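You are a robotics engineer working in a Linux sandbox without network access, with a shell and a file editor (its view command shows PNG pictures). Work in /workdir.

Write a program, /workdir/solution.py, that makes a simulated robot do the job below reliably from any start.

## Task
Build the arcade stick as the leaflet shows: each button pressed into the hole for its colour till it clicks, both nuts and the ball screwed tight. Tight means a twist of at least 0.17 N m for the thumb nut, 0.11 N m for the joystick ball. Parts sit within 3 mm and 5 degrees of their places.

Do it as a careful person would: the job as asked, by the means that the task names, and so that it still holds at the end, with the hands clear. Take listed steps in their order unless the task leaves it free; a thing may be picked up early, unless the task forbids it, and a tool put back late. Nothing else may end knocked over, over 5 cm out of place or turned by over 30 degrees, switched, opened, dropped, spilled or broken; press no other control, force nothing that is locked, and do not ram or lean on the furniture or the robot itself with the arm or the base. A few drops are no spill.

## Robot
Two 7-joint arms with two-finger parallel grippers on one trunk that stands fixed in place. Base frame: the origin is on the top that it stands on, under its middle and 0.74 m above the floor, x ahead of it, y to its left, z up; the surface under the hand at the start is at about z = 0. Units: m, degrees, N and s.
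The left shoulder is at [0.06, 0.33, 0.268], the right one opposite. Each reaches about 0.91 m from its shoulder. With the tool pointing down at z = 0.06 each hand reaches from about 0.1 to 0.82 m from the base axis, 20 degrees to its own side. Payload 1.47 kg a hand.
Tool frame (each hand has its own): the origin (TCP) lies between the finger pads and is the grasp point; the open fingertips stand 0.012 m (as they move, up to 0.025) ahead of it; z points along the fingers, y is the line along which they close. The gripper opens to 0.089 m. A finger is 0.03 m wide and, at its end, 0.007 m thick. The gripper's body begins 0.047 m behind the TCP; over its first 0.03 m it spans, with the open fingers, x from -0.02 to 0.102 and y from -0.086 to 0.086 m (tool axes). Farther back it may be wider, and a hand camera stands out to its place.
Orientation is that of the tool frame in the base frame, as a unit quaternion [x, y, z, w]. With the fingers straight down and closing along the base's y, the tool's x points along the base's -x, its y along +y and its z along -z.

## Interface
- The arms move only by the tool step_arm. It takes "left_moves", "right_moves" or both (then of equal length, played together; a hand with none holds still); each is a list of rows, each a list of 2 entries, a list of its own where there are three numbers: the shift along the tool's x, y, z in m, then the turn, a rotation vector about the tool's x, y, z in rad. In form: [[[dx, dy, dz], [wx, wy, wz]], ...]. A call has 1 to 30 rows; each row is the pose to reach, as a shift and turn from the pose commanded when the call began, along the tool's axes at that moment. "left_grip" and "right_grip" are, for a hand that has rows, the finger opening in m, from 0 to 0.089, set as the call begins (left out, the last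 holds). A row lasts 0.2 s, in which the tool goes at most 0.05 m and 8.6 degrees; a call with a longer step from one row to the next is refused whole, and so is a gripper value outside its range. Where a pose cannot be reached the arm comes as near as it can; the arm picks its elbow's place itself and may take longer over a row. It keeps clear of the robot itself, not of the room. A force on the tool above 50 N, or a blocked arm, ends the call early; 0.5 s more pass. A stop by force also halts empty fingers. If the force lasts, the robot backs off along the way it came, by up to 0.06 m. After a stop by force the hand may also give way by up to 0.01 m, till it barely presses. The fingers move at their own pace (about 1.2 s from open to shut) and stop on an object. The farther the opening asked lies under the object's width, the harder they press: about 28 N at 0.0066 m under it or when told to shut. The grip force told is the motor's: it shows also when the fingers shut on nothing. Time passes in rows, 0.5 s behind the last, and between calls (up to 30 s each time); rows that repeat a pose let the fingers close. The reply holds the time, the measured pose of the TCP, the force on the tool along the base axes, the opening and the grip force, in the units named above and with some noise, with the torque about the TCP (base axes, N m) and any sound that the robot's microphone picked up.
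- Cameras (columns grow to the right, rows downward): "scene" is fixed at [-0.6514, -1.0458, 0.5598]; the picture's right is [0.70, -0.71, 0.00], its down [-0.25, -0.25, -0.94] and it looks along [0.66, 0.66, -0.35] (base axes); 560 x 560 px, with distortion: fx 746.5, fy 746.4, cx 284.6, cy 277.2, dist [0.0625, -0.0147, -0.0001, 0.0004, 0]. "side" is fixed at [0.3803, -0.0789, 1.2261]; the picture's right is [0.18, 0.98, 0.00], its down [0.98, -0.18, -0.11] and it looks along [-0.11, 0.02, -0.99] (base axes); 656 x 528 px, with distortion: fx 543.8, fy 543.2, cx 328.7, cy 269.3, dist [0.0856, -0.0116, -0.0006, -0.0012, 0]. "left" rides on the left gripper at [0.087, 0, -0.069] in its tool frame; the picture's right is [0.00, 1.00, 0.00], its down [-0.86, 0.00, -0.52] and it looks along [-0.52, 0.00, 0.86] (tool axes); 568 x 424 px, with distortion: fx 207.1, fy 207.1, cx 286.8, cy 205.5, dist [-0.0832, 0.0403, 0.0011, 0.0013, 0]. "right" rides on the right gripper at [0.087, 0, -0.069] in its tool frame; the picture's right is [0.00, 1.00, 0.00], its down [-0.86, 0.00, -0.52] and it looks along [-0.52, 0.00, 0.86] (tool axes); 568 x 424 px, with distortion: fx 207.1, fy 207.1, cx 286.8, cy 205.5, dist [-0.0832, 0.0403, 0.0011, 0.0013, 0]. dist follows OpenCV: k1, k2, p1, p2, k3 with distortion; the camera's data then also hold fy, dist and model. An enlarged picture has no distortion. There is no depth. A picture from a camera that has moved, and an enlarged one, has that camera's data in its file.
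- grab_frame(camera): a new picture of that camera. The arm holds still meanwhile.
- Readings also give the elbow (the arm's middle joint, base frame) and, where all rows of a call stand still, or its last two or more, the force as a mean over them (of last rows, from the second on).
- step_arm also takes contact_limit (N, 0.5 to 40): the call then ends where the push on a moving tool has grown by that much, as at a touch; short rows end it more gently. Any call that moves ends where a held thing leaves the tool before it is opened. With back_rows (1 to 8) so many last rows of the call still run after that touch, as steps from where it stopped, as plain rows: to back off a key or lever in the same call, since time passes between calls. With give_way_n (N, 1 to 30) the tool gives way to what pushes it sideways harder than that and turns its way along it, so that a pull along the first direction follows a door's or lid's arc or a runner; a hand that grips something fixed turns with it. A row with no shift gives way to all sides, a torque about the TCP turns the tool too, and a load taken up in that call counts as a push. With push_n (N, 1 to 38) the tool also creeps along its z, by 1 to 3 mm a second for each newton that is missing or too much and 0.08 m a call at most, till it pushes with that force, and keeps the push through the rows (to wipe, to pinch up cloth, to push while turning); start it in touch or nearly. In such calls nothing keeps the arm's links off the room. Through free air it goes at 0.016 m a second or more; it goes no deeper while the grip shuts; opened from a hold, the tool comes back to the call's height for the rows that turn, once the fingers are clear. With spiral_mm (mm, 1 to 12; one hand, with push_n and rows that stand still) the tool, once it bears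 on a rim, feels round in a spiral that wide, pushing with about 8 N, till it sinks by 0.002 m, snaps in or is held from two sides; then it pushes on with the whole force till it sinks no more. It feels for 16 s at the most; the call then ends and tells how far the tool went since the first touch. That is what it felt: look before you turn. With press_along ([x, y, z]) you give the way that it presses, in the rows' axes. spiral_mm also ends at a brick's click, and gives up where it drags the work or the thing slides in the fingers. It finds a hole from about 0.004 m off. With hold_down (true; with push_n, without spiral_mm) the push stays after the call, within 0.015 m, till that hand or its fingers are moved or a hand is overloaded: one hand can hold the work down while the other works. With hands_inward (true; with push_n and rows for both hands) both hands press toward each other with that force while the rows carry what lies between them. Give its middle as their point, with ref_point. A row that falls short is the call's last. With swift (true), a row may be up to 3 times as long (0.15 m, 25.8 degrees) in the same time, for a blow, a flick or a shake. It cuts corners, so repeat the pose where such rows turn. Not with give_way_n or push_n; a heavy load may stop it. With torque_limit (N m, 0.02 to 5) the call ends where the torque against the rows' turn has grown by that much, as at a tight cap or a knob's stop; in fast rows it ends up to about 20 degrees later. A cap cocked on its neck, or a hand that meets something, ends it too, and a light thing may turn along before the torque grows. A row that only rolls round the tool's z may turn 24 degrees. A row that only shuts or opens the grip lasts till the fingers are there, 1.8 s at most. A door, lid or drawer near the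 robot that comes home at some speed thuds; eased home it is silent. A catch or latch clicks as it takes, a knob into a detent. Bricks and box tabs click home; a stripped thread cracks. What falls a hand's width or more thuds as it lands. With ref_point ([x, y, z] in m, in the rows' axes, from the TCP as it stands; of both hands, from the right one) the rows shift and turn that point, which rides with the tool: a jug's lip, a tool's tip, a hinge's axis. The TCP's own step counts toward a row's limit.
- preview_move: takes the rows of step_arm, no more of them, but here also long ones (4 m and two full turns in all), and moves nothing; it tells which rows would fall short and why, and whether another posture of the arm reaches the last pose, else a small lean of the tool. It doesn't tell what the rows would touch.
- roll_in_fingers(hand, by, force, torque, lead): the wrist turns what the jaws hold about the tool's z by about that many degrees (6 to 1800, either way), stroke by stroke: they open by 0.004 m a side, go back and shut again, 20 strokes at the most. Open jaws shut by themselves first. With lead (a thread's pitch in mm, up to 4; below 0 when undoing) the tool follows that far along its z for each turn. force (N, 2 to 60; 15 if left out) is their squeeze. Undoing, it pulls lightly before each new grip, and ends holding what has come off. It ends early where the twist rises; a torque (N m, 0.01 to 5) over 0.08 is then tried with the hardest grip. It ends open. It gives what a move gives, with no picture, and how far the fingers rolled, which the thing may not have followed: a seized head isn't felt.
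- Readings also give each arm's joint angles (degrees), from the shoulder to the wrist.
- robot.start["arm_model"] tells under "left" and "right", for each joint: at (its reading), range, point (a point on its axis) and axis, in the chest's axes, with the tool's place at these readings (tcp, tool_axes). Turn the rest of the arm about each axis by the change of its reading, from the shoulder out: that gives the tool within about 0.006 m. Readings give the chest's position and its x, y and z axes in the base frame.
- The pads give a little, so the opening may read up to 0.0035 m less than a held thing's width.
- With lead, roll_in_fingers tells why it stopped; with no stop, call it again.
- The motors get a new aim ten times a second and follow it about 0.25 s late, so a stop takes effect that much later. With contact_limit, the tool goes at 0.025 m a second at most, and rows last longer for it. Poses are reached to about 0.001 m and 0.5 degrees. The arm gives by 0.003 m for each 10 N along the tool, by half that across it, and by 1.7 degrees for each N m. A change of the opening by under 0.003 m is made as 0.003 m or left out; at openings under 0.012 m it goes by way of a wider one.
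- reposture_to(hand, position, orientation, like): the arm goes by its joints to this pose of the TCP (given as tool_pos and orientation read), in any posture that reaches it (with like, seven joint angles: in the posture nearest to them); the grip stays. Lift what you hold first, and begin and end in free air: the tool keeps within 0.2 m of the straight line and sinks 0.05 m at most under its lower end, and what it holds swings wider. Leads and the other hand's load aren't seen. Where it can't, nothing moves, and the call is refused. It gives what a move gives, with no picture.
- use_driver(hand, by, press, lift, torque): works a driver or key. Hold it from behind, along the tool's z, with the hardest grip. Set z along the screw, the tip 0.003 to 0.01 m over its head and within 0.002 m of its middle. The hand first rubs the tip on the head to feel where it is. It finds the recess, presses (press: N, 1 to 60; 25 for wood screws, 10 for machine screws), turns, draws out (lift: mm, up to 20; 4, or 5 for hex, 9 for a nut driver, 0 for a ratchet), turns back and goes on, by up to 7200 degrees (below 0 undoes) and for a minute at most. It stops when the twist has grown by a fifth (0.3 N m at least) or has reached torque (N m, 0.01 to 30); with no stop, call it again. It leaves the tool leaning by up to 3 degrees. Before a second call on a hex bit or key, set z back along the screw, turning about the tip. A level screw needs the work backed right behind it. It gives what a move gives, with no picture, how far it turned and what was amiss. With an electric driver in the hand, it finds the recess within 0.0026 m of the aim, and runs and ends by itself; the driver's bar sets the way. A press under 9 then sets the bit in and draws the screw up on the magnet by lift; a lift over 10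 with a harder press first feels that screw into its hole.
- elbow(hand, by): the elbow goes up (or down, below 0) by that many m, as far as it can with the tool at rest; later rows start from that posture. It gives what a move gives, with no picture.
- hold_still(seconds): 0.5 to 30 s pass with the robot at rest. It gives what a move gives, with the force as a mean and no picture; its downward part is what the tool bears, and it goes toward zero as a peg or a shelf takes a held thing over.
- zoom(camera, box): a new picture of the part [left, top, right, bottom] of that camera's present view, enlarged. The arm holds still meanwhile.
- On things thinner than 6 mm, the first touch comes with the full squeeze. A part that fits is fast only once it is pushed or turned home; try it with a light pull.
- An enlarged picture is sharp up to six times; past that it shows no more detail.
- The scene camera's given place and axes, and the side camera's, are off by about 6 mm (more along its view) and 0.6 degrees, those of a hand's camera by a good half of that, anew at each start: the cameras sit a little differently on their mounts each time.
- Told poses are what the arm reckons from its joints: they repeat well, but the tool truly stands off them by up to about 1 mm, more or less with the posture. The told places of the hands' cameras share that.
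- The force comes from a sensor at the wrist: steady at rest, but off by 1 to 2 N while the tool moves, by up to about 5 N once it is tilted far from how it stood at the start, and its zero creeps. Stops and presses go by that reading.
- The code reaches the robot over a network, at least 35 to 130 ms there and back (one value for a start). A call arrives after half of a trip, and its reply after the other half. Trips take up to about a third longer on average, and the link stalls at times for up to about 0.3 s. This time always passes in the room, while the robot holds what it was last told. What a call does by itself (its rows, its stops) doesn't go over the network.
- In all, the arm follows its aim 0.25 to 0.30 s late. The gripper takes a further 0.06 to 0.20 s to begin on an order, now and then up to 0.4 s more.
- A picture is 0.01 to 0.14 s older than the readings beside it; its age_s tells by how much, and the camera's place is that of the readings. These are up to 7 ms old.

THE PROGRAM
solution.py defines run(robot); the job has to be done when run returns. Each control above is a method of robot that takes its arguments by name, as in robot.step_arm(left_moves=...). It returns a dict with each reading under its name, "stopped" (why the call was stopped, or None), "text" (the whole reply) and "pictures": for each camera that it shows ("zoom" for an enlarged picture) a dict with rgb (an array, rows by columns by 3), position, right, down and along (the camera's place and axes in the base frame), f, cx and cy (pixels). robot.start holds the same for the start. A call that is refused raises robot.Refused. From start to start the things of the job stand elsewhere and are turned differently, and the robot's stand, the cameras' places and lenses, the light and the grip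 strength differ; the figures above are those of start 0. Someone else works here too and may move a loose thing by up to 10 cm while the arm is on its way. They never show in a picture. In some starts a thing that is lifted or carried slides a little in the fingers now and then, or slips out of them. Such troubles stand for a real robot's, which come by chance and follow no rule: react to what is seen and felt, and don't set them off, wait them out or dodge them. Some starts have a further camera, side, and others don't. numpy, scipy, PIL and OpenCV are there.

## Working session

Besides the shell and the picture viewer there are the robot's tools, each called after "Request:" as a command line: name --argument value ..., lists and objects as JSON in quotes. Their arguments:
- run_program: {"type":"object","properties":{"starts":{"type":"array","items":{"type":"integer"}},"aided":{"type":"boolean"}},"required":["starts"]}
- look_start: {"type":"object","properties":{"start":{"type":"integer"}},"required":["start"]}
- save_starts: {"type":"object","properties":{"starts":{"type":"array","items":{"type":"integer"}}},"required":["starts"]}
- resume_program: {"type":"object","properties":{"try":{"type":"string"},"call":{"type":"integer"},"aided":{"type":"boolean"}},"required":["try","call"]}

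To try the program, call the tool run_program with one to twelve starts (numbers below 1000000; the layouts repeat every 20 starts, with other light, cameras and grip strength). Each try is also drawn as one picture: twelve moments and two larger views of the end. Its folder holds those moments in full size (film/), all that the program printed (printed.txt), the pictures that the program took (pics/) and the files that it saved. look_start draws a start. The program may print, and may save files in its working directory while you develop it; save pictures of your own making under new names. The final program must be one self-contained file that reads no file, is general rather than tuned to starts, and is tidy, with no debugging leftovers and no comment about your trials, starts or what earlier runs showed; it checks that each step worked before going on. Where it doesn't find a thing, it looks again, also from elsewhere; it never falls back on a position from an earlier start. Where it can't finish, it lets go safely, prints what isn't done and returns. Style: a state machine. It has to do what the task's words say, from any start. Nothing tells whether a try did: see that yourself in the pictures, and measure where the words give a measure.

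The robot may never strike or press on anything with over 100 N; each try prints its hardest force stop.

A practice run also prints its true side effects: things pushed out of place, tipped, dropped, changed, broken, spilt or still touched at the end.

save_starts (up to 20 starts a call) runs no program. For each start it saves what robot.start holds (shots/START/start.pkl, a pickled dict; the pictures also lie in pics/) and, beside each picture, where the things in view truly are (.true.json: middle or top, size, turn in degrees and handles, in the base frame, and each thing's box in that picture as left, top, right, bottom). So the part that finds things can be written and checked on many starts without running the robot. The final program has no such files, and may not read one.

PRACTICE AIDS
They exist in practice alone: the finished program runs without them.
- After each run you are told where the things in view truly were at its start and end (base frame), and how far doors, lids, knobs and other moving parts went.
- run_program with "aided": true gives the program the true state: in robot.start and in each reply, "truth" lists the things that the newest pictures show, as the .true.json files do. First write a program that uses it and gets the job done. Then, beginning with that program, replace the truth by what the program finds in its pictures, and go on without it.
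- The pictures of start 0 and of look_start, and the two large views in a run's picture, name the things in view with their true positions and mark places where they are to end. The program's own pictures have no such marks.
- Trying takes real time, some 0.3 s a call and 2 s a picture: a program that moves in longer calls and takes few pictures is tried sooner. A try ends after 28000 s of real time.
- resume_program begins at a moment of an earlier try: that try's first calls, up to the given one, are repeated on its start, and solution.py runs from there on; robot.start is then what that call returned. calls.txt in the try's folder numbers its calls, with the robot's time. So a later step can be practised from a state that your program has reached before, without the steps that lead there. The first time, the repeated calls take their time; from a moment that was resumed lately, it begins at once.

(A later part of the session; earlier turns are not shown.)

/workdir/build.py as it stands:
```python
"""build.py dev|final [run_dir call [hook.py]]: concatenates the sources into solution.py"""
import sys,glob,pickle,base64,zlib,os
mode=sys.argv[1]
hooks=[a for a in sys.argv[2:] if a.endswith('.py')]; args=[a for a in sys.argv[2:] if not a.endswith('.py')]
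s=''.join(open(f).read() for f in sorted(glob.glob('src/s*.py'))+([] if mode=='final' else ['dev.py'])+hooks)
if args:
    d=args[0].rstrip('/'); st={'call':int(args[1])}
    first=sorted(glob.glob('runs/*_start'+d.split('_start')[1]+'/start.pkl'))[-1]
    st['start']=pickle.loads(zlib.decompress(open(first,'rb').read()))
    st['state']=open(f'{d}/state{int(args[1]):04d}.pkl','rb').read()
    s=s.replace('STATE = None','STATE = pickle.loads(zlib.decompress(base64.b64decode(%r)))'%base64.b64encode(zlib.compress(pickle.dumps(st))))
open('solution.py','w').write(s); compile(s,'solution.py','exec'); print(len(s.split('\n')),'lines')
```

```bash
cd /workdir
grep -v -E "^#[0-9]+ (prev|grab|zoom)" runs/026_start40/log.txt | grep -E "PRESS|push_n|TROUBLE|CHECK|APPROACH|fit check|twist|INSERT|lim=5|THREAD|TIGHTEN" | cut -c1-190
```

```text
== PRESS after #325 foot [-0.4 -0.   1.7]
#326 602s step r push_n=14 give_way_n=3 p 351.2,-15.8,81.1 q 40,6,8,137,-2,37,48 F -2,-2,15 w 18.4/28 
#328 605s step r push_n=22 give_way_n=3 p 351.0,-16.1,81.1 q 40,6,8,137,-2,36,48 F -3,-2,22 w 18.4/28 
#330 608s step r push_n=30 give_way_n=3 p 351.3,-15.9,80.8 q 40,6,8,137,-2,37,48 F -1,-2,30 w 18.4/28 
#332 612s step r push_n=38 give_way_n=3 p 351.2,-16.0,79.4 q 39,7,8,136,-1,37,48 F -2,-2,38 w 18.4/28 heard: snap
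== CHECK after #333 foot [ 0.2  1.1 -0. ]
>>  fit check start button [351.1 -17.5  30.5] yaw 179.6 tilt 0.0 moved [-0.7  0.6  1.4] sup 0.90 n 52
== APPROACH after #337 orange button right cost 1.0 seats True swing 0.0 from [ 350.9 -531.5    0.2] yaw 180.0 tilt 0.0 to [303.3 -36.7  29.1] yaw -165.4 tilt 0.0
== INSERT after #359 
#360 646s step r lim=5 p 303.2,-36.3,85.7 q 3,-3,47,146,5,37,32 F 0,-0,0 w 24.0/27 stopped in row 1 (right hand): TOUCH
== PRESS after #360 foot [ 0.2 -0.3  5.3]
#361 648s step r push_n=14 give_way_n=3 p 302.9,-36.7,80.1 q 3,-2,48,147,3,35,33 F -2,-1,14 w 24.0/28 heard: snap
== CHECK after #362 foot [ 0.1  0.1 -0.2]
>>  fit check orange button [303.4 -37.1  29.7] yaw -165.4 tilt 0.0 moved [0.1 0.2 0.5] sup 0.93 n 52
== APPROACH after #366 teal button right cost 1.0 seats True swing 0.0 from [ 388.7 -260.2   -0.6] yaw -120.0 tilt 0.0 to [318.2 -74.9  29.3] yaw -90.4 tilt 0.0
== INSERT after #387 
#388 678s step r lim=5 p 317.9,-73.8,81.4 q 29,-5,16,150,3,35,-47 F -0,-0,1 w 24.4/28 stopped in row 2 (right hand): TOUCH
== PRESS after #388 foot [-0.4  0.2  1.3]
#389 680s step r push_n=14 give_way_n=3 p 318.0,-73.8,81.2 q 29,-5,16,150,3,35,-47 F -3,-3,16 w 24.4/28 
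#391 684s step r push_n=22 give_way_n=3 p 317.6,-74.0,79.9 q 29,-5,16,150,3,35,-47 F -3,-4,24 w 24.4/29 heard: snap
== CHECK after #392 foot [-0.3 -0.2 -0.1]
>>  fit check teal button [319.  -74.1  30.5] yaw -90.4 tilt 0.0 moved [-0.4  0.3  1.1] sup 0.91 n 52
== APPROACH after #396 white button right cost 1.3 seats True swing 0.0 from [136.  -65.9   0.1] yaw -150.0 tilt 0.0 to [ 318.4 -112.6   29.4] yaw -105.4 tilt 0.0
== INSERT after #417 
#418 716s step r lim=5 p 317.3,-112.9,80.8 q 66,-11,-27,155,-9,35,-28 F 0,-0,1 w 24.4/28 stopped in row 2 (right hand): TOUCH
== PRESS after #418 foot [-0.4  0.4  1.6]
#419 719s step r push_n=14 give_way_n=3 p 317.6,-113.0,80.7 q 66,-11,-27,155,-9,35,-28 F -3,-2,14 w 24.4/28 
#421 722s step r push_n=22 give_way_n=3 p 317.5,-113.1,80.5 q 66,-11,-27,155,-9,34,-28 F -1,-2,21 w 24.4/28 
#423 725s step r push_n=30 give_way_n=3 p 317.1,-113.3,79.4 q 66,-10,-27,155,-8,35,-28 F -2,-2,29 w 24.4/28 heard: snap
== CHECK after #424 foot [ 0.8 -0.1  0.2]
>>  fit check white button [ 317.6 -112.8   30.4] yaw -105.7 tilt 0.0 moved [-0.5  0.2  1.1] sup 0.91 n 52
== APPROACH after #428 purple button right cost 1.3 seats True swing 0.0 from [ 151.3 -549.2   -0.3] yaw 180.0 tilt 0.0 to [ 310.9 -151.1   29.3] yaw -105.7 tilt 0.0
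== INSERT after #450 
#451 763s step r lim=5 p 310.1,-151.1,80.7 q -8,-22,48,160,26,38,-58 F 0,-1,2 w 24.4/28 stopped in row 2 (right hand): TOUCH
== PRESS after #451 foot [-0.6  0.3  1.2]
#452 765s step r push_n=14 give_way_n=3 p 310.6,-150.9,80.6 q -8,-22,48,160,26,38,-58 F -1,-2,13 w 24.4/28 
#454 768s step r push_n=22 give_way_n=3 p 310.3,-151.3,79.3 q -8,-21,48,160,26,38,-58 F -2,-2,21 w 24.4/28 heard: snap
== CHECK after #455 foot [ 0.1 -0.3 -0. ]
>>  fit check purple button [ 310.7 -151.4   29.9] yaw -105.8 tilt 0.0 moved [-0.1  0.3  0.8] sup 0.88 n 49
== APPROACH after #459 teal button right cost 1.1 seats True swing 0.0 from [132.8  21.2   0.6] yaw -60.0 tilt 0.0 to [262.9 -36.8  29. ] yaw -165.8 tilt 0.0
== INSERT after #480 
#481 799s step r lim=5 p 262.4,-36.2,81.0 q 55,-6,1,151,0,35,41 F -0,-1,1 w 24.4/28 stopped in row 2 (right hand): TOUCH
== PRESS after #481 foot [-0.  -0.3  1. ]
#482 801s step r push_n=14 give_way_n=3 p 262.4,-36.3,80.8 q 55,-6,1,152,0,34,41 F -1,-2,12 w 24.4/28 
#484 804s step r push_n=22 give_way_n=3 p 262.5,-36.7,79.6 q 54,-6,1,152,0,34,41 F -3,-2,22 w 24.4/28 heard: snap
== CHECK after #485 foot [-0.2  0.1 -0.3]
>>  fit check teal button [262.6 -37.1  29.7] yaw -165.9 tilt 0.0 moved [0.4 0.3 0.2] sup 0.95 n 54
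== APPROACH after #489 purple button right cost 5.4 seats True swing 0.0 from [ 176.  -240.1   -0.4] yaw 105.0 tilt 0.0 to [277.2 -74.9  29.5] yaw -165.9 tilt 0.0
== INSERT after #510 
#511 837s step r lim=5 p 276.4,-74.8,80.7 q 172,-35,-106,128,135,-51,-98 F -1,-1,1 w 24.4/28 stopped in row 2 (right hand): TOUCH
== PRESS after #511 foot [0.4 0.1 0.4]
#512 839s step r push_n=14 give_way_n=3 p 276.3,-74.5,80.4 q 172,-35,-106,128,135,-51,-98 F -2,-3,14 w 24.4/28 
#514 842s step r push_n=22 give_way_n=3 p 276.1,-75.2,79.3 q 172,-35,-105,129,134,-51,-98 F -1,-3,21 w 24.4/28 heard: snap
== CHECK after #515 foot [ 0.6  0.5 -0.9]
>>  fit check purple button [276.5 -75.3  29.5] yaw -165.9 tilt 0.0 moved [0.2 0.2 0.3] sup 0.95 n 53
== APPROACH after #519 orange button right cost 3.0 seats True swing 0.0 from [ 626.  -378.4   -2.2] yaw 90.0 tilt 0.0 to [ 276.1 -113.1   29.3] yaw -90.9 tilt 0.0
== INSERT after #541 
#542 880s step r lim=5 p 276.0,-114.0,81.0 q 37,-16,9,161,5,35,-48 F -0,-0,1 w 24.4/28 stopped in row 2 (right hand): TOUCH
== PRESS after #542 foot [-0.3 -0.2  1.7]
#543 882s step r push_n=14 give_way_n=3 p 276.8,-113.4,80.9 q 37,-16,9,161,5,35,-48 F -3,-2,14 w 24.4/28 
#545 885s step r push_n=22 give_way_n=3 p 276.2,-113.3,80.6 q 37,-16,9,161,4,35,-47 F -1,-2,21 w 24.4/28 
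#547 888s step r push_n=30 give_way_n=3 p 276.3,-113.5,79.4 q 37,-15,9,161,4,35,-48 F -2,-3,29 w 24.4/28 heard: snap
== CHECK after #548 foot [ 0.1 -0.7  0.1]
>>  fit check orange button [ 276.5 -112.7   30.4] yaw -91.0 tilt 0.0 moved [-0.7  0.2  1.3] sup 0.84 n 49
== APPROACH after #552 white button right cost 5.1 seats True swing 0.0 from [ 171.5 -450.1    0.6] yaw -90.0 tilt 0.0 to [ 269.6 -151.3   29.1] yaw -91.0 tilt 0.0
!! TROUBLE approach the right arm finds no way to its place
== APPROACH after #561 white button right cost 5.1 seats True swing 0.0 from [ 171.5 -450.1    0.6] yaw -120.0 tilt 0.0 to [ 269.6 -151.3   29.1] yaw -91.0 tilt 0.0
== INSERT after #582 
#583 936s step r lim=5 p 268.4,-149.1,95.5 q -64,-44,84,142,-126,-58,72 F -0,-3,0 w 24.4/28 stopped in row 1 (right hand): TOUCH
== PRESS after #583 foot [ 1.1  0.1 14.3]
#584 938s step r push_n=14 give_way_n=3 p 268.7,-150.2,80.1 q -67,-43,87,144,-124,-56,70 F -2,-3,12 w 24.4/28 
#586 941s step r push_n=22 give_way_n=3 p 268.8,-150.3,80.0 q -67,-43,87,144,-124,-56,70 F -2,-3,22 w 24.4/28 
#588 944s step r push_n=30 give_way_n=3 p 268.8,-150.6,79.3 q -67,-43,87,144,-124,-56,70 F -3,-4,31 w 24.4/28 heard: snap
== CHECK after #589 foot [ 2.5 -0.5 -1.9]
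>>  fit check white button [ 269.2 -150.8   30.4] yaw -91.2 tilt 0.0 moved [-0.9  0.2  1.7] sup 0.89 n 51
== APPROACH after #593 sleeve right cost 1.3 seats True swing 0.0 from [ 461.2 -187.7    7.8] yaw 165.0 tilt 0.0 to [290.8  31.9  44.1] yaw -151.2 tilt 0.0
== INSERT after #614 
#615 977s step r lim=5 p 289.5,32.6,84.2 q 36,6,22,136,-4,38,32 F -1,-1,1 w 13.7/28 stopped in row 3 (right hand): TOUCH
== CHECK after #615 foot [-0.  -0.3  0.3]
>>  fit check sleeve [290.4  32.6  44.6] yaw -151.2 tilt 0.0 moved [ 0.2 -0.3  0.2] sup 0.97 n 34
== APPROACH after #619 washer right cost 5.9 seats True swing 0.0 from [ 454.6 -425.6   17.4] yaw 90.0 tilt 0.0 to [290.7  32.4  49.9] yaw -136.2 tilt 0.0
== INSERT after #641 
#642 1010s step r lim=5 p 289.0,32.2,74.8 q 24,8,33,137,-8,36,20 F -1,-1,1 w 37.9/28 stopped in row 2 (right hand): TOUCH
== CHECK after #642 foot [ 0.1 -0.3  1.9]
>>  fit check washer [290.6  32.5  50.2] yaw -136.2 tilt 0.0 moved [-0.2 -0.3  0.4] sup 0.96 n 55
== APPROACH after #646 ball right cost 1.7 seats True swing 0.0 from [ 526.5 -255.1   -5.3] yaw -30.0 tilt 0.0 to [290.7  32.2  77.7] yaw -46.2 tilt 0.0
== INSERT after #668 
#669 1043s step r lim=5 p 290.1,31.4,113.1 q 36,2,21,135,-1,43,-76 F -1,-1,0 w 34.3/28 stopped in row 2 (right hand): TOUCH
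== THREAD after #669 foot [-0.2 -0.   3.3]
#670 1048s step r push_n=4 p 288.9,32.9,112.5 q 40,2,18,135,-1,43,85 F -1,-1,3 w 34.3/28 
== TIGHTEN after #673 foot [-0.5 -3.6  3.4]
#696 1152s roll r by=160 torque=0.17 lead=1 p 287.9,32.9,110.1 q 31,3,27,135,-2,42,28 F -0,-0,-0 w 50.4/0 fingers rolled: 113.0 strokes: 3 stopped: the twist at the wrist rose to the torque 
== CHECK after #696 foot [-2.  -2.  -1.3]
>>  fit check ball [289.3  32.   77.5] yaw -45.9 tilt 0.0 moved [-0.4 -0.2 -0.3] sup 1.00 n 48
```

View /workdir/runs/026_start40/film.png

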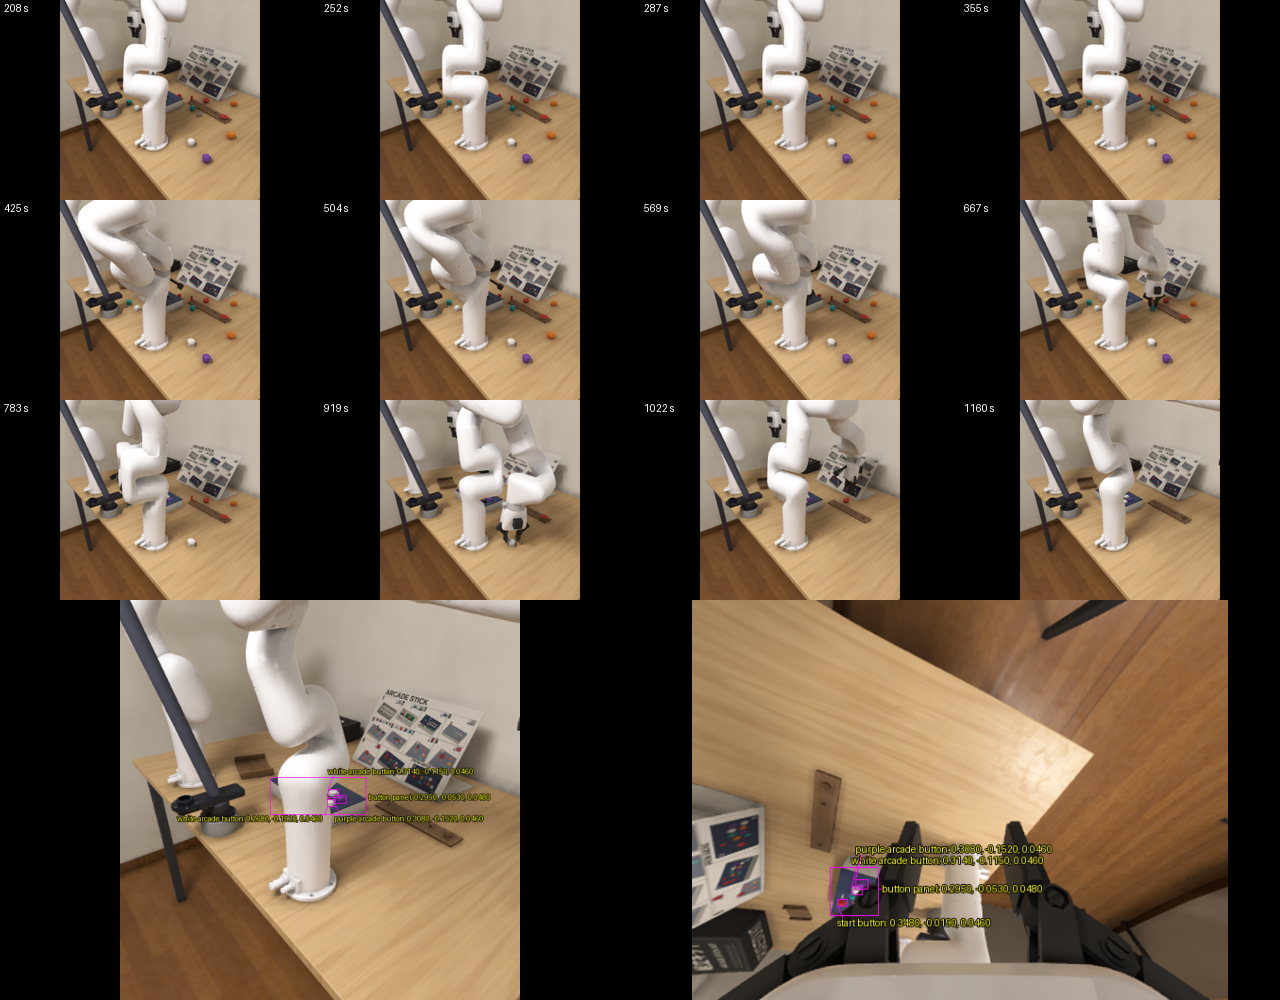

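```bash
cd /workdir; python3 build.py dev
```

```text
2075 lines
```

Request:
run_program --starts '[61,65,66,68,69,71]'

```text
start 61: the program ran to its end; ended at 296 s after 226 calls; force stops 1, the hardest at 50 N; side effects: none; picture: runs/027_start61/film.png
truly, at the start (base frame, m): circuit board middle [0.395, 0.528, 0.016], turned 116.0 degrees; joystick unit middle [0.397, 0.295, 0.039], turned -102.0 degrees; button panel middle [0.195, 0.543, 0.026], turned -101.0 degrees; shaft sleeve middle [0.494, 0.052, 0.015], turned 29.0 degrees; dust washer middle [0.404, -0.175, 0.019], turned -90.0 degrees; thumb nut middle [0.328, -0.072, 0.007], turned 164.0 degrees; thumb nut middle [0.223, -0.137, 0.007], turned 16.0 degrees; orange arcade button middle [0.498, -0.144, 0.015], turned -11.0 degrees; teal arcade button middle [0.323, -0.243, 0.015], turned -108.0 degrees; white arcade button middle [0.493, -0.021, 0.015], turned -106.0 degrees; purple arcade button middle [0.08, -0.121, 0.015], turned 80.0 degrees; teal arcade button middle [0.166, -0.013, 0.015], turned 29.0 degrees; purple arcade button middle [0.079, 0.202, 0.015], turned 8.0 degrees; orange arcade button middle [0.165, -0.251, 0.015], turned -162.0 degrees; white arcade button middle [0.438, 0.118, 0.015], turned 109.0 degrees; start button middle [0.301, -0.148, 0.015], turned 133.0 degrees
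truly, at the end (base frame, m): circuit board middle [0.249, 0.16, 0.018], turned -90.0 degrees; joystick unit middle [0.241, 0.285, 0.047], turned 0.0 degrees; button panel middle [0.195, 0.543, 0.026], turned -101.0 degrees; shaft sleeve middle [0.494, 0.052, 0.015], turned 29.0 degrees; dust washer middle [0.404, -0.175, 0.019], turned -90.0 degrees; thumb nut middle [0.328, -0.072, 0.007], turned 164.0 degrees; thumb nut middle [0.223, -0.137, 0.007], turned 16.0 degrees; orange arcade button middle [0.498, -0.144, 0.015], turned -11.0 degrees; teal arcade button middle [0.323, -0.243, 0.015], turned -108.0 degrees; white arcade button middle [0.493, -0.021, 0.015], turned -106.0 degrees; purple arcade button middle [0.08, -0.121, 0.015], turned 80.0 degrees; teal arcade button middle [0.166, -0.013, 0.015], turned 29.0 degrees; purple arcade button middle [0.079, 0.202, 0.015], turned 8.0 degrees; orange arcade button middle [0.165, -0.251, 0.015], turned -162.0 degrees; white arcade button middle [0.438, 0.118, 0.015], turned 109.0 degrees; start button middle [0.301, -0.148, 0.015], turned 133.0 degrees
APPROACH: the left arm finds no way to its place
APPROACH: the left arm finds no way to its place
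APPROACH: the left arm finds no way to its place
APPROACH: the left arm finds no way to its place
APPROACH: the left arm finds no way to its place
APPROACH: the left arm finds no way to its place
APPROACH: the left arm finds no way to its place
APPROACH: the left arm finds no way to its place
APPROACH: the left arm finds no way to its place
APPROACH: the left arm finds no way to its place
APPROACH: the left arm finds no way to its place
Not done: panel, thumb nut, thumb nut, start button, orange button, teal button, white button, purple button, teal button, purple button, orange button, white button, sleeve, washer, ball
calls 226 time 296s cpu 29s hues ['orange', 'teal', 'grey', 'purple', 'teal', 'purple', 'orange', 'grey']

start 65: the program ran to its end; ended at 1546 s after 1176 calls; force stops 0; side effects: none; picture: runs/027_start65/film.png
truly, at the start (base frame, m): circuit board middle [0.448, 0.174, 0.018], turned 166.0 degrees; joystick unit middle [0.407, 0.025, 0.039], turned 130.0 degrees; button panel middle [0.225, 0.211, 0.026], turned -100.0 degrees; shaft sleeve middle [0.503, -0.367, 0.015], turned -168.0 degrees; dust washer middle [0.404, -0.475, 0.019], turned -90.0 degrees; thumb nut middle [0.156, -0.484, 0.007], turned 28.0 degrees; thumb nut middle [0.484, -0.001, 0.007], turned -60.0 degrees; orange arcade button middle [0.445, -0.131, 0.015], turned 175.0 degrees; teal arcade button middle [0.375, -0.195, 0.015], turned -122.0 degrees; white arcade button middle [0.275, -0.311, 0.015], turned 132.0 degrees; purple arcade button middle [0.234, -0.59, 0.015], turned 36.0 degrees; teal arcade button middle [0.13, -0.239, 0.015], turned 89.0 degrees; purple arcade button middle [0.469, -0.296, 0.015], turned 174.0 degrees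; orange arcade button middle [0.19, -0.375, 0.015], turned 162.0 degrees; white arcade button middle [-0.009, -0.427, 0.015], turned 128.0 degrees; start button middle [0.4, -0.071, 0.015], turned 77.0 degrees
truly, at the end (base frame, m): circuit board middle [0.249, -0.141, 0.018], turned -90.0 degrees; joystick unit middle [0.24, -0.016, 0.047], turned 90.0 degrees; button panel middle [0.249, -0.102, 0.048], turned -90.0 degrees; shaft sleeve middle [0.503, -0.367, 0.015], turned -168.0 degrees; dust washer middle [0.404, -0.475, 0.019], turned -90.0 degrees; thumb nut middle [0.31, 0.021, 0.057], turned 68.0 degrees; thumb nut middle [0.187, -0.223, 0.057], turned -102.0 degrees; orange arcade button middle [0.254, -0.087, 0.046], turned 102.0 degrees; teal arcade button middle [0.269, -0.125, 0.046], turned 13.0 degrees; white arcade button middle [0.276, -0.22, 0.065], turned 158.0 degrees; purple arcade button middle [0.234, -0.59, 0.015], turned 36.0 degrees; teal arcade button middle [0.13, -0.239, 0.015], turned 89.0 degrees; purple arcade button middle [0.469, -0.296, 0.015], turned 174.0 degrees; orange arcade button middle [0.19, -0.375, 0.015], turned 162.0 degrees; white arcade button middle [0.002, -0.405, 0.015], turned 120.0 degrees; start button middle [0.301, -0.067, 0.046], turned 92.0 degrees
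LOCATE: the joystick is not where it was
ALIGN: the right hand was stopped short: out of reach
CARRY: the right hand was stopped short: stopped in row 9 (right hand): the held thing left the tool; the commanded pose is now the measured one
CARRY: the right hand was stopped short: stopped in row 10 (right hand): the held thing left the tool; the commanded pose is now the measured one
PICK: the fingers did not close on the white button as meant
PICK: the white button does not come up
PICK: the fingers did not close on the white button as meant
PICK: the fingers did not close on the white button as meant
PICK: the fingers did not close on the white button as meant
PICK: the fingers did not close on the white button as meant
PICK: the white button does not come up
No white button is to be found.
Not done: white button, purple button, teal button, purple button, orange button, white button, sleeve, washer, ball
calls 1176 time 1546s cpu 154s hues ['orange', 'teal', 'grey', 'purple', 'teal', 'purple', 'orange', 'grey']

start 66: the program ran to its end; ended at 297 s after 229 calls; force stops 3, the hardest at 50 N; side effects: none; picture: runs/027_start66/film.png
truly, at the start (base frame, m): circuit board middle [0.406, 0.496, 0.019], turned 113.0 degrees; joystick unit middle [0.447, 0.241, 0.039], turned -99.0 degrees; button panel middle [0.166, 0.554, 0.026], turned -89.0 degrees; shaft sleeve middle [0.228, 0.007, 0.015], turned -9.0 degrees; dust washer middle [0.404, -0.175, 0.019], turned -90.0 degrees; thumb nut middle [0.136, -0.143, 0.007], turned -86.0 degrees; thumb nut middle [0.51, 0.165, 0.007], turned 27.0 degrees; orange arcade button middle [0.474, -0.048, 0.015], turned 28.0 degrees; teal arcade button middle [0.064, 0.234, 0.015], turned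 150.0 degrees; white arcade button middle [0.162, -0.013, 0.015], turned 15.0 degrees; purple arcade button middle [0.307, -0.192, 0.015], turned -62.0 degrees; teal arcade button middle [0.212, -0.102, 0.015], turned 46.0 degrees; purple arcade button middle [0.058, -0.064, 0.015], turned 86.0 degrees; orange arcade button middle [0.339, -0.02, 0.015], turned 105.0 degrees; white arcade button middle [0.477, 0.101, 0.015], turned 113.0 degrees; start button middle [0.232, -0.174, 0.015], turned 81.0 degrees
truly, at the end (base frame, m): circuit board middle [0.249, 0.16, 0.018], turned -90.0 degrees; joystick unit middle [0.241, 0.285, 0.047], turned 90.0 degrees; button panel middle [0.166, 0.554, 0.026], turned -89.0 degrees; shaft sleeve middle [0.228, 0.007, 0.015], turned -9.0 degrees; dust washer middle [0.404, -0.175, 0.019], turned -90.0 degrees; thumb nut middle [0.136, -0.143, 0.007], turned -86.0 degrees; thumb nut middle [0.51, 0.165, 0.007], turned 27.0 degrees; orange arcade button middle [0.474, -0.048, 0.015], turned 28.0 degrees; teal arcade button middle [0.064, 0.234, 0.015], turned 150.0 degrees; white arcade button middle [0.162, -0.013, 0.015], turned 15.0 degrees; purple arcade button middle [0.307, -0.192, 0.015], turned -62.0 degrees; teal arcade button middle [0.212, -0.102, 0.015], turned 46.0 degrees; purple arcade button middle [0.058, -0.064, 0.015], turned 86.0 degrees; orange arcade button middle [0.339, -0.02, 0.015], turned 105.0 degrees; white arcade button middle [0.477, 0.101, 0.015], turned 113.0 degrees; start button middle [0.232, -0.174, 0.015], turned 81.0 degrees
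APPROACH: the left arm finds no way to its place
APPROACH: the left arm finds no way to its place
APPROACH: the left arm finds no way to its place
APPROACH: the left arm finds no way to its place
APPROACH: the left arm finds no way to its place
APPROACH: the left arm finds no way to its place
APPROACH: the left arm finds no way to its place
APPROACH: the left arm finds no way to its place
APPROACH: the left arm finds no way to its place
APPROACH: the left arm finds no way to its place
APPROACH: the left arm finds no way to its place
Not done: panel, thumb nut, thumb nut, start button, orange button, teal button, white button, purple button, teal button, purple button, orange button, white button, sleeve, washer, ball
calls 229 time 297s cpu 29s hues ['orange', 'teal', 'grey', 'purple', 'teal', 'purple', 'orange', 'grey']

start 68: the program ran to its end; ended at 292 s after 217 calls; force stops 0; side effects: none; picture: runs/027_start68/film.png
truly, at the start (base frame, m): circuit board middle [0.521, 0.458, 0.019], turned -77.0 degrees; joystick unit middle [0.482, 0.231, 0.039], turned -74.0 degrees; button panel middle [0.277, 0.496, 0.026], turned -115.0 degrees; shaft sleeve middle [0.351, -0.023, 0.015], turned 168.0 degrees; dust washer middle [0.439, -0.174, 0.019], turned -90.0 degrees; thumb nut middle [0.282, -0.048, 0.007], turned -34.0 degrees; thumb nut middle [0.564, 0.105, 0.007], turned 69.0 degrees; orange arcade button middle [0.252, -0.113, 0.015], turned -6.0 degrees; teal arcade button middle [0.324, -0.118, 0.015], turned 102.0 degrees; white arcade button middle [0.444, -0.267, 0.015], turned 34.0 degrees; purple arcade button middle [0.594, -0.201, 0.015], turned -82.0 degrees; teal arcade button middle [0.19, -0.273, 0.015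], turned -78.0 degrees; purple arcade button middle [0.096, -0.176, 0.015], turned 24.0 degrees; orange arcade button middle [0.251, -0.297, 0.015], turned 30.0 degrees; white arcade button middle [0.121, 0.129, 0.015], turned 91.0 degrees; start button middle [0.527, 0.003, 0.015], turned -178.0 degrees
truly, at the end (base frame, m): circuit board middle [0.299, 0.109, 0.018], turned -90.0 degrees; joystick unit middle [0.291, 0.235, 0.047], turned -91.0 degrees; button panel middle [0.277, 0.496, 0.026], turned -115.0 degrees; shaft sleeve middle [0.351, -0.023, 0.015], turned 168.0 degrees; dust washer middle [0.439, -0.174, 0.019], turned -90.0 degrees; thumb nut middle [0.282, -0.048, 0.007], turned -34.0 degrees; thumb nut middle [0.564, 0.105, 0.007], turned 69.0 degrees; orange arcade button middle [0.252, -0.113, 0.015], turned -6.0 degrees; teal arcade button middle [0.324, -0.118, 0.015], turned 102.0 degrees; white arcade button middle [0.444, -0.267, 0.015], turned 34.0 degrees; purple arcade button middle [0.594, -0.201, 0.015], turned -82.0 degrees; teal arcade button middle [0.19, -0.273, 0.015], turned -78.0 degrees; purple arcade button middle [0.096, -0.176, 0.015], turned 24.0 degrees; orange arcade button middle [0.251, -0.297, 0.015], turned 30.0 degrees; white arcade button middle [0.121, 0.129, 0.015], turned 91.0 degrees; start button middle [0.527, 0.003, 0.015], turned -178.0 degrees
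APPROACH: the left arm finds no way to its place
APPROACH: the left arm finds no way to its place
APPROACH: the left arm finds no way to its place
APPROACH: the left arm finds no way to its place
APPROACH: the left arm finds no way to its place
APPROACH: the left arm finds no way to its place
APPROACH: the left arm finds no way to its place
APPROACH: the left arm finds no way to its place
APPROACH: the left arm finds no way to its place
APPROACH: the left arm finds no way to its place
APPROACH: the left arm finds no way to its place
Not done: panel, thumb nut, thumb nut, start button, orange button, teal button, white button, purple button, teal button, purple button, orange button, white button, sleeve, washer, ball
calls 217 time 292s cpu 28s hues ['orange', 'teal', 'grey', 'purple', 'teal', 'purple', 'orange', 'grey']

start 69: the program ran to its end; ended at 1162 s after 673 calls; force stops 0; side effects: none; picture: runs/027_start69/film.png
truly, at the start (base frame, m): circuit board middle [0.503, 0.007, 0.019], turned 26.0 degrees; joystick unit middle [0.439, -0.192, 0.039], turned 86.0 degrees; button panel middle [0.232, 0.09, 0.026], turned -110.0 degrees; shaft sleeve middle [0.375, -0.697, 0.015], turned 13.0 degrees; dust washer middle [0.431, -0.589, 0.019], turned -96.0 degrees; thumb nut middle [0.351, -0.427, 0.007], turned 148.0 degrees; thumb nut middle [0.336, -0.527, 0.007], turned 140.0 degrees; orange arcade button middle [0.143, -0.425, 0.015], turned -104.0 degrees; teal arcade button middle [0.158, -0.108, 0.015], turned -177.0 degrees; white arcade button middle [0.081, -0.516, 0.015], turned 47.0 degrees; purple arcade button middle [0.229, -0.437, 0.015], turned 85.0 degrees; teal arcade button middle [0.033, -0.436, 0.015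], turned 81.0 degrees; purple arcade button middle [0.135, -0.251, 0.015], turned 162.0 degrees; orange arcade button middle [0.529, -0.585, 0.015], turned 39.0 degrees; white arcade button middle [0.443, -0.692, 0.015], turned -110.0 degrees; start button middle [0.425, -0.272, 0.015], turned -11.0 degrees
truly, at the end (base frame, m): circuit board middle [0.293, -0.291, 0.018], turned -90.0 degrees; joystick unit middle [0.286, -0.166, 0.047], turned 179.0 degrees; button panel middle [0.293, -0.251, 0.048], turned -91.0 degrees; shaft sleeve middle [0.375, -0.697, 0.015], turned 13.0 degrees; dust washer middle [0.431, -0.589, 0.019], turned -96.0 degrees; thumb nut middle [0.23, -0.373, 0.057], turned -83.0 degrees; thumb nut middle [0.356, -0.13, 0.057], turned -115.0 degrees; orange arcade button middle [0.143, -0.425, 0.015], turned -104.0 degrees; teal arcade button middle [0.313, -0.275, 0.046], turned 123.0 degrees; white arcade button middle [0.081, -0.516, 0.015], turned 47.0 degrees; purple arcade button middle [0.306, -0.35, 0.046], turned -81.0 degrees; teal arcade button middle [0.024, -0.412, 0.015], turned 64.0 degrees; purple arcade button middle [0.135, -0.251, 0.015], turned 162.0 degrees; orange arcade button middle [0.298, -0.236, 0.046], turned 68.0 degrees; white arcade button middle [0.312, -0.313, 0.046], turned -36.0 degrees; start button middle [0.345, -0.217, 0.046], turned 48.0 degrees
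LOCATE: the thumb nut is not where it was
PICK: the fingers did not close on the teal button as meant
PICK: the fingers did not close on the teal button as meant
PICK: the fingers did not close on the teal button as meant
PICK: the fingers did not close on the teal button as meant
PICK: the fingers did not close on the teal button as meant
APPROACH: the right arm finds no way to its place
PICK: the fingers did not close on the teal button as meant
PICK: the fingers did not close on the teal button as meant
PICK: the teal button does not come up
APPROACH: the right arm finds no way to its place
APPROACH: the right arm finds no way to its place
Not done: teal button, purple button, orange button, white button, sleeve, washer, ball
calls 673 time 1162s cpu 60s hues ['orange', 'teal', 'grey', 'purple', 'teal', 'purple', 'orange', 'grey']

start 71: the program ran to its end; ended at 343 s after 339 calls; force stops 0; side effects: none; picture: runs/027_start71/film.png
truly, at the start (base frame, m): circuit board middle [0.416, -0.02, 0.019], turned 97.0 degrees; joystick unit middle [0.443, -0.178, 0.039], turned -157.0 degrees; button panel middle [0.244, 0.136, 0.026], turned -100.0 degrees; shaft sleeve middle [0.275, -0.375, 0.015], turned 135.0 degrees; dust washer middle [0.408, -0.541, 0.019], turned -87.0 degrees; thumb nut middle [0.154, -0.449, 0.007], turned 43.0 degrees; thumb nut middle [0.309, -0.466, 0.007], turned -104.0 degrees; orange arcade button middle [0.503, -0.334, 0.015], turned 92.0 degrees; teal arcade button middle [0.221, -0.426, 0.015], turned -52.0 degrees; white arcade button middle [0.426, -0.71, 0.015], turned -38.0 degrees; purple arcade button middle [0.292, -0.677, 0.015], turned 111.0 degrees; teal arcade button middle [0.024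, -0.625, 0.015], turned -64.0 degrees; purple arcade button middle [0.094, -0.151, 0.015], turned 65.0 degrees; orange arcade button middle [0.191, -0.693, 0.015], turned -34.0 degrees; white arcade button middle [0.072, -0.487, 0.015], turned -54.0 degrees; start button middle [0.524, -0.537, 0.015], turned 21.0 degrees
truly, at the end (base frame, m): circuit board middle [0.248, -0.24, 0.018], turned -90.0 degrees; joystick unit middle [0.246, -0.115, 0.056], turned -101.0 degrees; button panel middle [0.244, 0.136, 0.026], turned -100.0 degrees; shaft sleeve middle [0.275, -0.375, 0.015], turned 135.0 degrees; dust washer middle [0.408, -0.541, 0.019], turned -87.0 degrees; thumb nut middle [0.154, -0.449, 0.007], turned 43.0 degrees; thumb nut middle [0.309, -0.466, 0.007], turned -104.0 degrees; orange arcade button middle [0.503, -0.334, 0.015], turned 92.0 degrees; teal arcade button middle [0.221, -0.426, 0.015], turned -52.0 degrees; white arcade button middle [0.426, -0.71, 0.015], turned -38.0 degrees; purple arcade button middle [0.292, -0.677, 0.015], turned 111.0 degrees; teal arcade button middle [0.024, -0.625, 0.015], turned -64.0 degrees; purple arcade button middle [0.094, -0.151, 0.015], turned 65.0 degrees; orange arcade button middle [0.191, -0.693, 0.015], turned -34.0 degrees; white arcade button middle [0.072, -0.487, 0.015], turned -54.0 degrees; start button middle [0.524, -0.537, 0.015], turned 21.0 degrees
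LOCATE: the joystick is not where it was
CARRY: the left hand was stopped short: stopped in row 17 (left hand): the held thing left the tool; the commanded pose is now the measured one
No joystick is to be found.
Not done: joystick, panel, thumb nut, thumb nut, start button, orange button, teal button, white button, purple button, teal button, purple button, orange button, white button, sleeve, washer, ball
calls 339 time 343s cpu 53s hues ['orange', 'teal', 'grey', 'purple', 'teal', 'purple', 'orange', 'grey']
```

```bash
cd /workdir; for s in 61 66 68; do echo ---- $s; grep -n "APPROACH.*panel" runs/027_start$s/log.txt | cut -c1-170 | head -12; done; awk '/APPROACH.*panel/{f=1} f' runs/027_start61/log.txt | head -42 | cut -c1-330
```

```text
---- 61
205:== APPROACH after #142 panel left cost 5.0 seats True swing -60 from [193.7 541.2  28.2] yaw -101.0 tilt 0.0 to [249.  199.6  50. ] yaw -89.9 tilt 0.0
215:== APPROACH after #148 panel left cost 5.3 seats True swing 60 from [193.7 541.2  28.2] yaw -101.0 tilt 0.0 to [249.  199.6  50. ] yaw -89.9 tilt 0.0
230:== APPROACH after #158 panel left cost 6.7 seats True swing 30 from [193.7 541.2  28.2] yaw -101.0 tilt 0.0 to [248.1 199.6  50.2] yaw -90.0 tilt 0.0
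245:== APPROACH after #168 panel left cost 9.0 seats True swing -60 from [193.7 541.2  28.2] yaw -101.0 tilt 0.0 to [248.2 199.6  50.1] yaw -89.9 tilt 0.0
254:== APPROACH after #173 panel left cost 9.3 seats True swing 60 from [193.7 541.2  28.2] yaw -101.0 tilt 0.0 to [248.2 199.6  50.1] yaw -89.9 tilt 0.0
269:== APPROACH after #183 panel left cost 10.7 seats True swing 30 from [193.7 541.2  28.2] yaw -101.0 tilt 0.0 to [247.8 199.6  50.2] yaw -90.0 tilt 0.0
284:== APPROACH after #193 panel left cost 13.0 seats True swing -60 from [193.7 541.2  28.2] yaw -101.0 tilt 0.0 to [248.  199.9  50.4] yaw -89.9 tilt 0.0
293:== APPROACH after #198 panel left cost 13.3 seats True swing 60 from [193.7 541.2  28.2] yaw -101.0 tilt 0.0 to [248.  199.9  50.4] yaw -89.9 tilt 0.0
303:== APPROACH after #204 panel left cost 14.7 seats True swing 30 from [193.7 541.2  28.2] yaw -101.0 tilt 0.0 to [248.  199.9  50.4] yaw -89.9 tilt 0.0
318:== APPROACH after #214 panel left cost 17.0 seats True swing -60 from [193.7 541.2  28.2] yaw -101.0 tilt 0.0 to [248.1 199.7  50.3] yaw -89.9 tilt 0.0
327:== APPROACH after #219 panel left cost 17.3 seats True swing 60 from [193.7 541.2  28.2] yaw -101.0 tilt 0.0 to [248.1 199.7  50.3] yaw -89.9 tilt 0.0
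---- 66
204:== APPROACH after #141 panel left cost 5.3 seats True swing -60 from [165.7 553.1  28.5] yaw -89.6 tilt 0.0 to [248.7 199.3  50.2] yaw -90.2 tilt 0.0
214:== APPROACH after #147 panel left cost 5.5 seats True swing 60 from [165.7 553.1  28.5] yaw -89.6 tilt 0.0 to [248.7 199.3  50.2] yaw -90.2 tilt 0.0
229:== APPROACH after #157 panel left cost 6.6 seats True swing 30 from [165.7 553.1  28.5] yaw -89.6 tilt 0.0 to [248.7 199.6  50.7] yaw -90.2 tilt 0.0
244:== APPROACH after #167 panel left cost 9.3 seats True swing -60 from [165.7 553.1  28.5] yaw -89.6 tilt 0.0 to [248.6 199.8  50.4] yaw -90.1 tilt 0.0
253:== APPROACH after #172 panel left cost 9.5 seats True swing 60 from [165.7 553.1  28.5] yaw -89.6 tilt 0.0 to [248.6 199.8  50.4] yaw -90.1 tilt 0.0
268:== APPROACH after #182 panel left cost 10.6 seats True swing 30 from [165.7 553.1  28.5] yaw -89.6 tilt 0.0 to [248.6 200.   50.6] yaw -90.2 tilt 0.0
283:== APPROACH after #192 panel left cost 13.3 seats True swing -60 from [165.7 553.1  28.5] yaw -89.6 tilt 0.0 to [248.6 199.9  50.3] yaw -90.1 tilt 0.0
292:== APPROACH after #197 panel left cost 13.5 seats True swing 60 from [165.7 553.1  28.5] yaw -89.6 tilt 0.0 to [248.6 199.9  50.3] yaw -90.1 tilt 0.0
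307:== APPROACH after #207 panel left cost 14.6 seats True swing 30 from [165.7 553.1  28.5] yaw -89.6 tilt 0.0 to [248.5 200.   50.3] yaw -90.1 tilt 0.0
322:== APPROACH after #217 panel left cost 17.3 seats True swing -60 from [165.7 553.1  28.5] yaw -89.6 tilt 0.0 to [248.4 199.9  50.5] yaw -90.1 tilt 0.0
331:== APPROACH after #222 panel left cost 17.5 seats True swing 60 from [165.7 553.1  28.5] yaw -89.6 tilt 0.0 to [248.4 199.9  50.5] yaw -90.1 tilt 0.0
---- 68
187:== APPROACH after #124 panel left cost 4.3 seats True swing -60 from [277.1 495.6  28.1] yaw -115.8 tilt 0.0 to [298.2 149.6  50.3] yaw -90.4 tilt 0.0
197:== APPROACH after #130 panel left cost 4.8 seats True swing 60 from [277.1 495.6  28.1] yaw -115.8 tilt 0.0 to [298.2 149.6  50.3] yaw -90.4 tilt 0.0
212:== APPROACH after #140 panel left cost 5.6 seats True swing 0 from [277.1 495.6  28.1] yaw -115.8 tilt 0.0 to [299.3 149.   50.6] yaw -90.5 tilt 0.0
227:== APPROACH after #150 panel left cost 5.7 seats True swing 30 from [277.1 495.6  28.1] yaw -115.8 tilt 0.0 to [298.1 149.1  49.5] yaw -90.4 tilt 0.0
242:== APPROACH after #160 panel left cost 8.3 seats True swing -60 from [277.1 495.6  28.1] yaw -115.8 tilt 0.0 to [299.4 149.   51.1] yaw -90.3 tilt 0.0
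251:== APPROACH after #165 panel left cost 8.8 seats True swing 60 from [277.1 495.6  28.1] yaw -115.8 tilt 0.0 to [299.4 149.   51.1] yaw -90.3 tilt 0.0
266:== APPROACH after #175 panel left cost 9.6 seats True swing 0 from [277.1 495.6  28.1] yaw -115.8 tilt 0.0 to [299.2 148.6  50.8] yaw -90.5 tilt 0.0
281:== APPROACH after #185 panel left cost 9.7 seats True swing 30 from [277.1 495.6  28.1] yaw -115.8 tilt 0.0 to [297.6 149.   49.4] yaw -90.4 tilt 0.0
296:== APPROACH after #195 panel left cost 12.3 seats True swing -60 from [277.1 495.6  28.1] yaw -115.8 tilt 0.0 to [299.1 149.2  50.8] yaw -90.3 tilt 0.0
305:== APPROACH after #200 panel left cost 12.8 seats True swing 60 from [277.1 495.6  28.1] yaw -115.8 tilt 0.0 to [299.1 149.2  50.8] yaw -90.3 tilt 0.0
320:== APPROACH after #210 panel left cost 13.6 seats True swing 0 from [277.1 495.6  28.1] yaw -115.8 tilt 0.0 to [299.5 149.   50.9] yaw -90.5 tilt 0.0
== APPROACH after #142 panel left cost 5.0 seats True swing -60 from [193.7 541.2  28.2] yaw -101.0 tilt 0.0 to [249.  199.6  50. ] yaw -89.9 tilt 0.0
#143 154s step l grip=0.0365 p 240.5,283.4,129.8 q 52,-74,-41,174,-40,79,138 F 0,0,-0 w 36.4/0 
#144 156s step l  p 241.0,283.3,200.5 q 57,-75,-31,164,-30,89,139 F 0,0,-0 w 36.4/0 
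!! TROUBLE approach the left arm finds no way to its place
== RECOVER after #144 
#145 158s step l grip=0.0365 p 240.9,283.2,200.4 q 57,-75,-31,164,-30,89,139 F -0,0,-0 w 36.4/0 
#146 159s step l  p 240.6,283.0,205.0 q 57,-75,-31,163,-30,90,138 F -0,0,-0 w 36.4/0 
#147 161s step l grip=0.089 p 240.5,283.1,204.9 q 57,-75,-31,163,-30,90,138 F 0,0,-0 w 88.9/0 
#148 grab l
== CHOOSE after #148 
== APPROACH after #148 panel left cost 5.3 seats True swing 60 from [193.7 541.2  28.2] yaw -101.0 tilt 0.0 to [249.  199.6  50. ] yaw -89.9 tilt 0.0
#149 164s step l grip=0.0579 p 240.5,283.1,204.8 q 57,-75,-31,163,-30,90,138 F -0,0,-0 w 58.0/0 
#150 171s repo l  p 273.2,181.3,199.9 q -74,-57,60,146,58,121,-166 F -0,0,-1 w 58.0/0 
#151 prev l
#152 173s step l  p 244.7,200.9,137.5 q -66,-46,62,156,56,104,-168 F 0,0,-0 w 58.0/0 
#153 grab l
>>  fit measure_case case [248.1 199.6   0.2] yaw -90.0 tilt 0.0 moved [-0.1 -0.8  0.2] sup 0.92 n 95
#154 175s step l  p 245.2,201.1,199.7 q -63,-50,50,151,51,114,-164 F 0,0,-1 w 58.0/0 
!! TROUBLE approach the left arm finds no way to its place
== RECOVER after #154 
#155 176s step l grip=0.0579 p 245.2,201.1,199.7 q -63,-50,50,151,51,114,-164 F 0,0,-0 w 58.0/0 
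#156 177s step l  p 245.3,201.3,205.0 q -63,-50,50,151,50,115,-164 F 1,0,-0 w 58.0/0 
#157 179s step l grip=0.089 p 245.3,201.3,204.9 q -63,-50,50,151,50,115,-164 F 0,0,-1 w 88.9/0 
#158 grab l
== CHOOSE after #158 
== APPROACH after #158 panel left cost 6.7 seats True swing 30 from [193.7 541.2  28.2] yaw -101.0 tilt 0.0 to [248.1 199.6  50.2] yaw -90.0 tilt 0.0
#159 182s step l grip=0.031 p 245.4,201.3,204.9 q -63,-50,50,151,50,115,-164 F 0,0,-1 w 31.0/0 
#160 183s repo l  p 280.4,192.4,200.4 q -38,-53,27,166,61,93,-128 F 0,0,0 w 31.0/0 
#161 prev l
#162 185s step l  p 232.8,221.8,138.1 q -39,-56,23,178,56,90,-138 F 0,0,0 w 31.0/0 
#163 grab l
>>  fit measure_case case [248.2 199.6   0.1] yaw -89.9 tilt 0.0 moved [-0.   0.   0.1] sup 0.98 n 119
#164 187s step l  p 233.0,221.8,199.5 q -40,-63,16,171,50,101,-130 F 0,0,-0 w 31.0/0 
!! TROUBLE approach the left arm finds no way to its place
== RECOVER after #164 
#165 189s step l grip=0.031 p 232.9,221.8,199.5 q -40,-63,16,171,50,101,-130 F 0,0,-0 w 31.0/0 
#166 190s step l  p 232.9,221.8,204.6 q -40,-64,15,171,49,102,-129 F 0,0,0 w 31.0/0 
#167 196s step l grip=0.089 p 239.7,215.3,198.7 q -39,-65,18,172,53,100,-128 F 35,-24,-22 w 79.2/0 
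#168 grab l
== CHOOSE after #168 
== APPROACH after #168 panel left cost 9.0 seats True swing -60 from [193.7 541.2  28.2] yaw -101.0 tilt 0.0 to [248.2 199.6  50.1] yaw -89.9 tilt 0.0
#169 198s step l grip=0.0365 p 233.5,221.3,204.7 q -40,-64,16,170,50,101,-129 F 1,0,0 w 36.0/0 
```

```bash
cd /workdir; grep -n -E "APPROACH|TROUBLE|add " runs/027_start65/log.txt | awk -F: '$1>130' | cut -c1-175 | head -70
```

```text
164:== APPROACH after #119 joystick right cost 0.4 seats True swing 0.0 from [409.   23.8  -1.6] yaw -140.3 tilt 0.0 to [240.1 -14.1   8.2] yaw -89.8 tilt 0.0
174:!! TROUBLE locate the joystick is not where it was
182:>>  add joystick [436.2  71.6  -0.5] yaw 38.6 tilt 0.0
184:== APPROACH after #132 joystick right cost 0.3 seats True swing 0.0 from [436.2  71.6  -0.5] yaw -51.4 tilt 0.0 to [240.1 -14.1   8.2] yaw -89.8 tilt 0.0
227:== APPROACH after #158 panel right cost 2.9 seats True swing 0 from [226.1 211.6  28. ] yaw -100.2 tilt 0.0 to [248.9 -99.5  49.9] yaw -90.3 tilt 0.0
272:== APPROACH after #187 thumb nut right cost 2.7 seats True swing 0.0 from [ 155.7 -482.3   -0.2] yaw -105.0 tilt 0.0 to [311.6  21.7  49.8] yaw -45.1 tilt 0.0
381:== APPROACH after #269 thumb nut right cost 4.9 seats True swing 0.0 from [486.   -2.   -1.3] yaw -15.0 tilt 0.0 to [ 184.6 -223.    49.3] yaw -60.5 tilt 0.0
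411:!! TROUBLE align the right hand was stopped short: out of reach
425:>>  add thumb nut [ 289.9 -419.8   -0.8] yaw 149.9 tilt 0.2
427:== APPROACH after #295 thumb nut right cost 5.4 seats True swing 0.0 from [ 289.9 -419.8   -0.8] yaw 164.9 tilt 0.2 to [ 187.4 -222.3   50.7] yaw -30.0 tilt 0.0
535:== APPROACH after #376 start button right cost 2.1 seats True swing 0.0 from [399.2 -71.1   0.4] yaw 180.0 tilt 0.0 to [301.2 -66.6  29.1] yaw -165.2 tilt 0.0
586:== APPROACH after #406 orange button right cost 1.2 seats True swing 0.0 from [ 444.3 -131.5   -0.3] yaw -90.0 tilt 0.0 to [253.7 -85.9  29.3] yaw -165.1 tilt 0.0
608:!! TROUBLE carry the right hand was stopped short: stopped in row 9 (right hand): the held thing left the tool; the commanded pose is now the measured one
615:>>  add orange button [ 386.8 -100.8    0.1] yaw 0.0 tilt 0.0
619:== APPROACH after #427 orange button left cost 2.0 seats True swing 0.0 from [ 386.8 -100.8    0.1] yaw 165.0 tilt 0.0 to [253.7 -85.9  29.3] yaw 119.9 tilt 0.0
673:== APPROACH after #460 teal button right cost 1.3 seats True swing 0.0 from [ 374.5 -195.5    0.2] yaw 135.0 tilt 0.0 to [ 268.2 -123.8   29.3] yaw -89.6 tilt 0.0
725:== APPROACH after #491 white button right cost 1.0 seats True swing 0.0 from [ 274.1 -310.5    1.1] yaw -150.0 tilt 0.0 to [ 269.1 -162.2   29.2] yaw -105.1 tilt 0.0
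747:!! TROUBLE carry the right hand was stopped short: stopped in row 10 (right hand): the held thing left the tool; the commanded pose is now the measured one
926:>>  add white button [  -9.3 -424.5   -2.7] yaw 0.0 tilt 0.0
929:== APPROACH after #681 white button right cost 4.7 seats False swing 0.0 from [  -9.3 -424.5   -2.7] yaw 90.0 tilt 0.0 to [430. -80.   0.] yaw -75.1 tilt 0.0
943:!! TROUBLE pick the fingers did not close on the white button as meant
950:>>  add white button [ -10.8 -428.    -0.7] yaw 0.0 tilt 0.0
954:== APPROACH after #697 white button right cost 4.7 seats False swing 0.0 from [ -10.8 -428.    -0.7] yaw 90.0 tilt 0.0 to [430. -80.   0.] yaw -75.1 tilt 0.0
970:!! TROUBLE pick the white button does not come up
1042:>>  add white button [   5.  -412.8    0.2] yaw 0.0 tilt 0.0
1046:== APPROACH after #778 white button right cost 4.8 seats False swing 0.0 from [   5.  -412.8    0.2] yaw 90.0 tilt 0.0 to [430. -80.   0.] yaw -75.1 tilt 0.0
1060:!! TROUBLE pick the fingers did not close on the white button as meant
1133:>>  add white button [   3.4 -411.8   -1. ] yaw 0.0 tilt 0.0
1137:== APPROACH after #858 white button right cost 4.8 seats False swing 0.0 from [   3.4 -411.8   -1. ] yaw 90.0 tilt 0.0 to [430. -80.   0.] yaw -75.1 tilt 0.0
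1151:!! TROUBLE pick the fingers did not close on the white button as meant
1158:>>  add white button [   2.6 -413.6   -0.5] yaw 0.0 tilt 0.0
1162:== APPROACH after #874 white button right cost 4.8 seats False swing 0.0 from [   2.6 -413.6   -0.5] yaw 90.0 tilt 0.0 to [430. -80.   0.] yaw -75.1 tilt 0.0
1177:!! TROUBLE pick the fingers did not close on the white button as meant
1249:>>  add white button [   1.7 -411.2   -1.5] yaw 0.0 tilt 0.0
1253:== APPROACH after #954 white button right cost 4.8 seats False swing 0.0 from [   1.7 -411.2   -1.5] yaw 90.0 tilt 0.0 to [430. -80.   0.] yaw -75.1 tilt 0.0
1267:!! TROUBLE pick the fingers did not close on the white button as meant
1274:>>  add white button [   1.4 -413.    -0.8] yaw 0.0 tilt 0.0
1278:== APPROACH after #970 white button right cost 4.8 seats False swing 0.0 from [   1.4 -413.    -0.8] yaw 90.0 tilt 0.0 to [430. -80.   0.] yaw -75.1 tilt 0.0
1294:!! TROUBLE pick the white button does not come up
```

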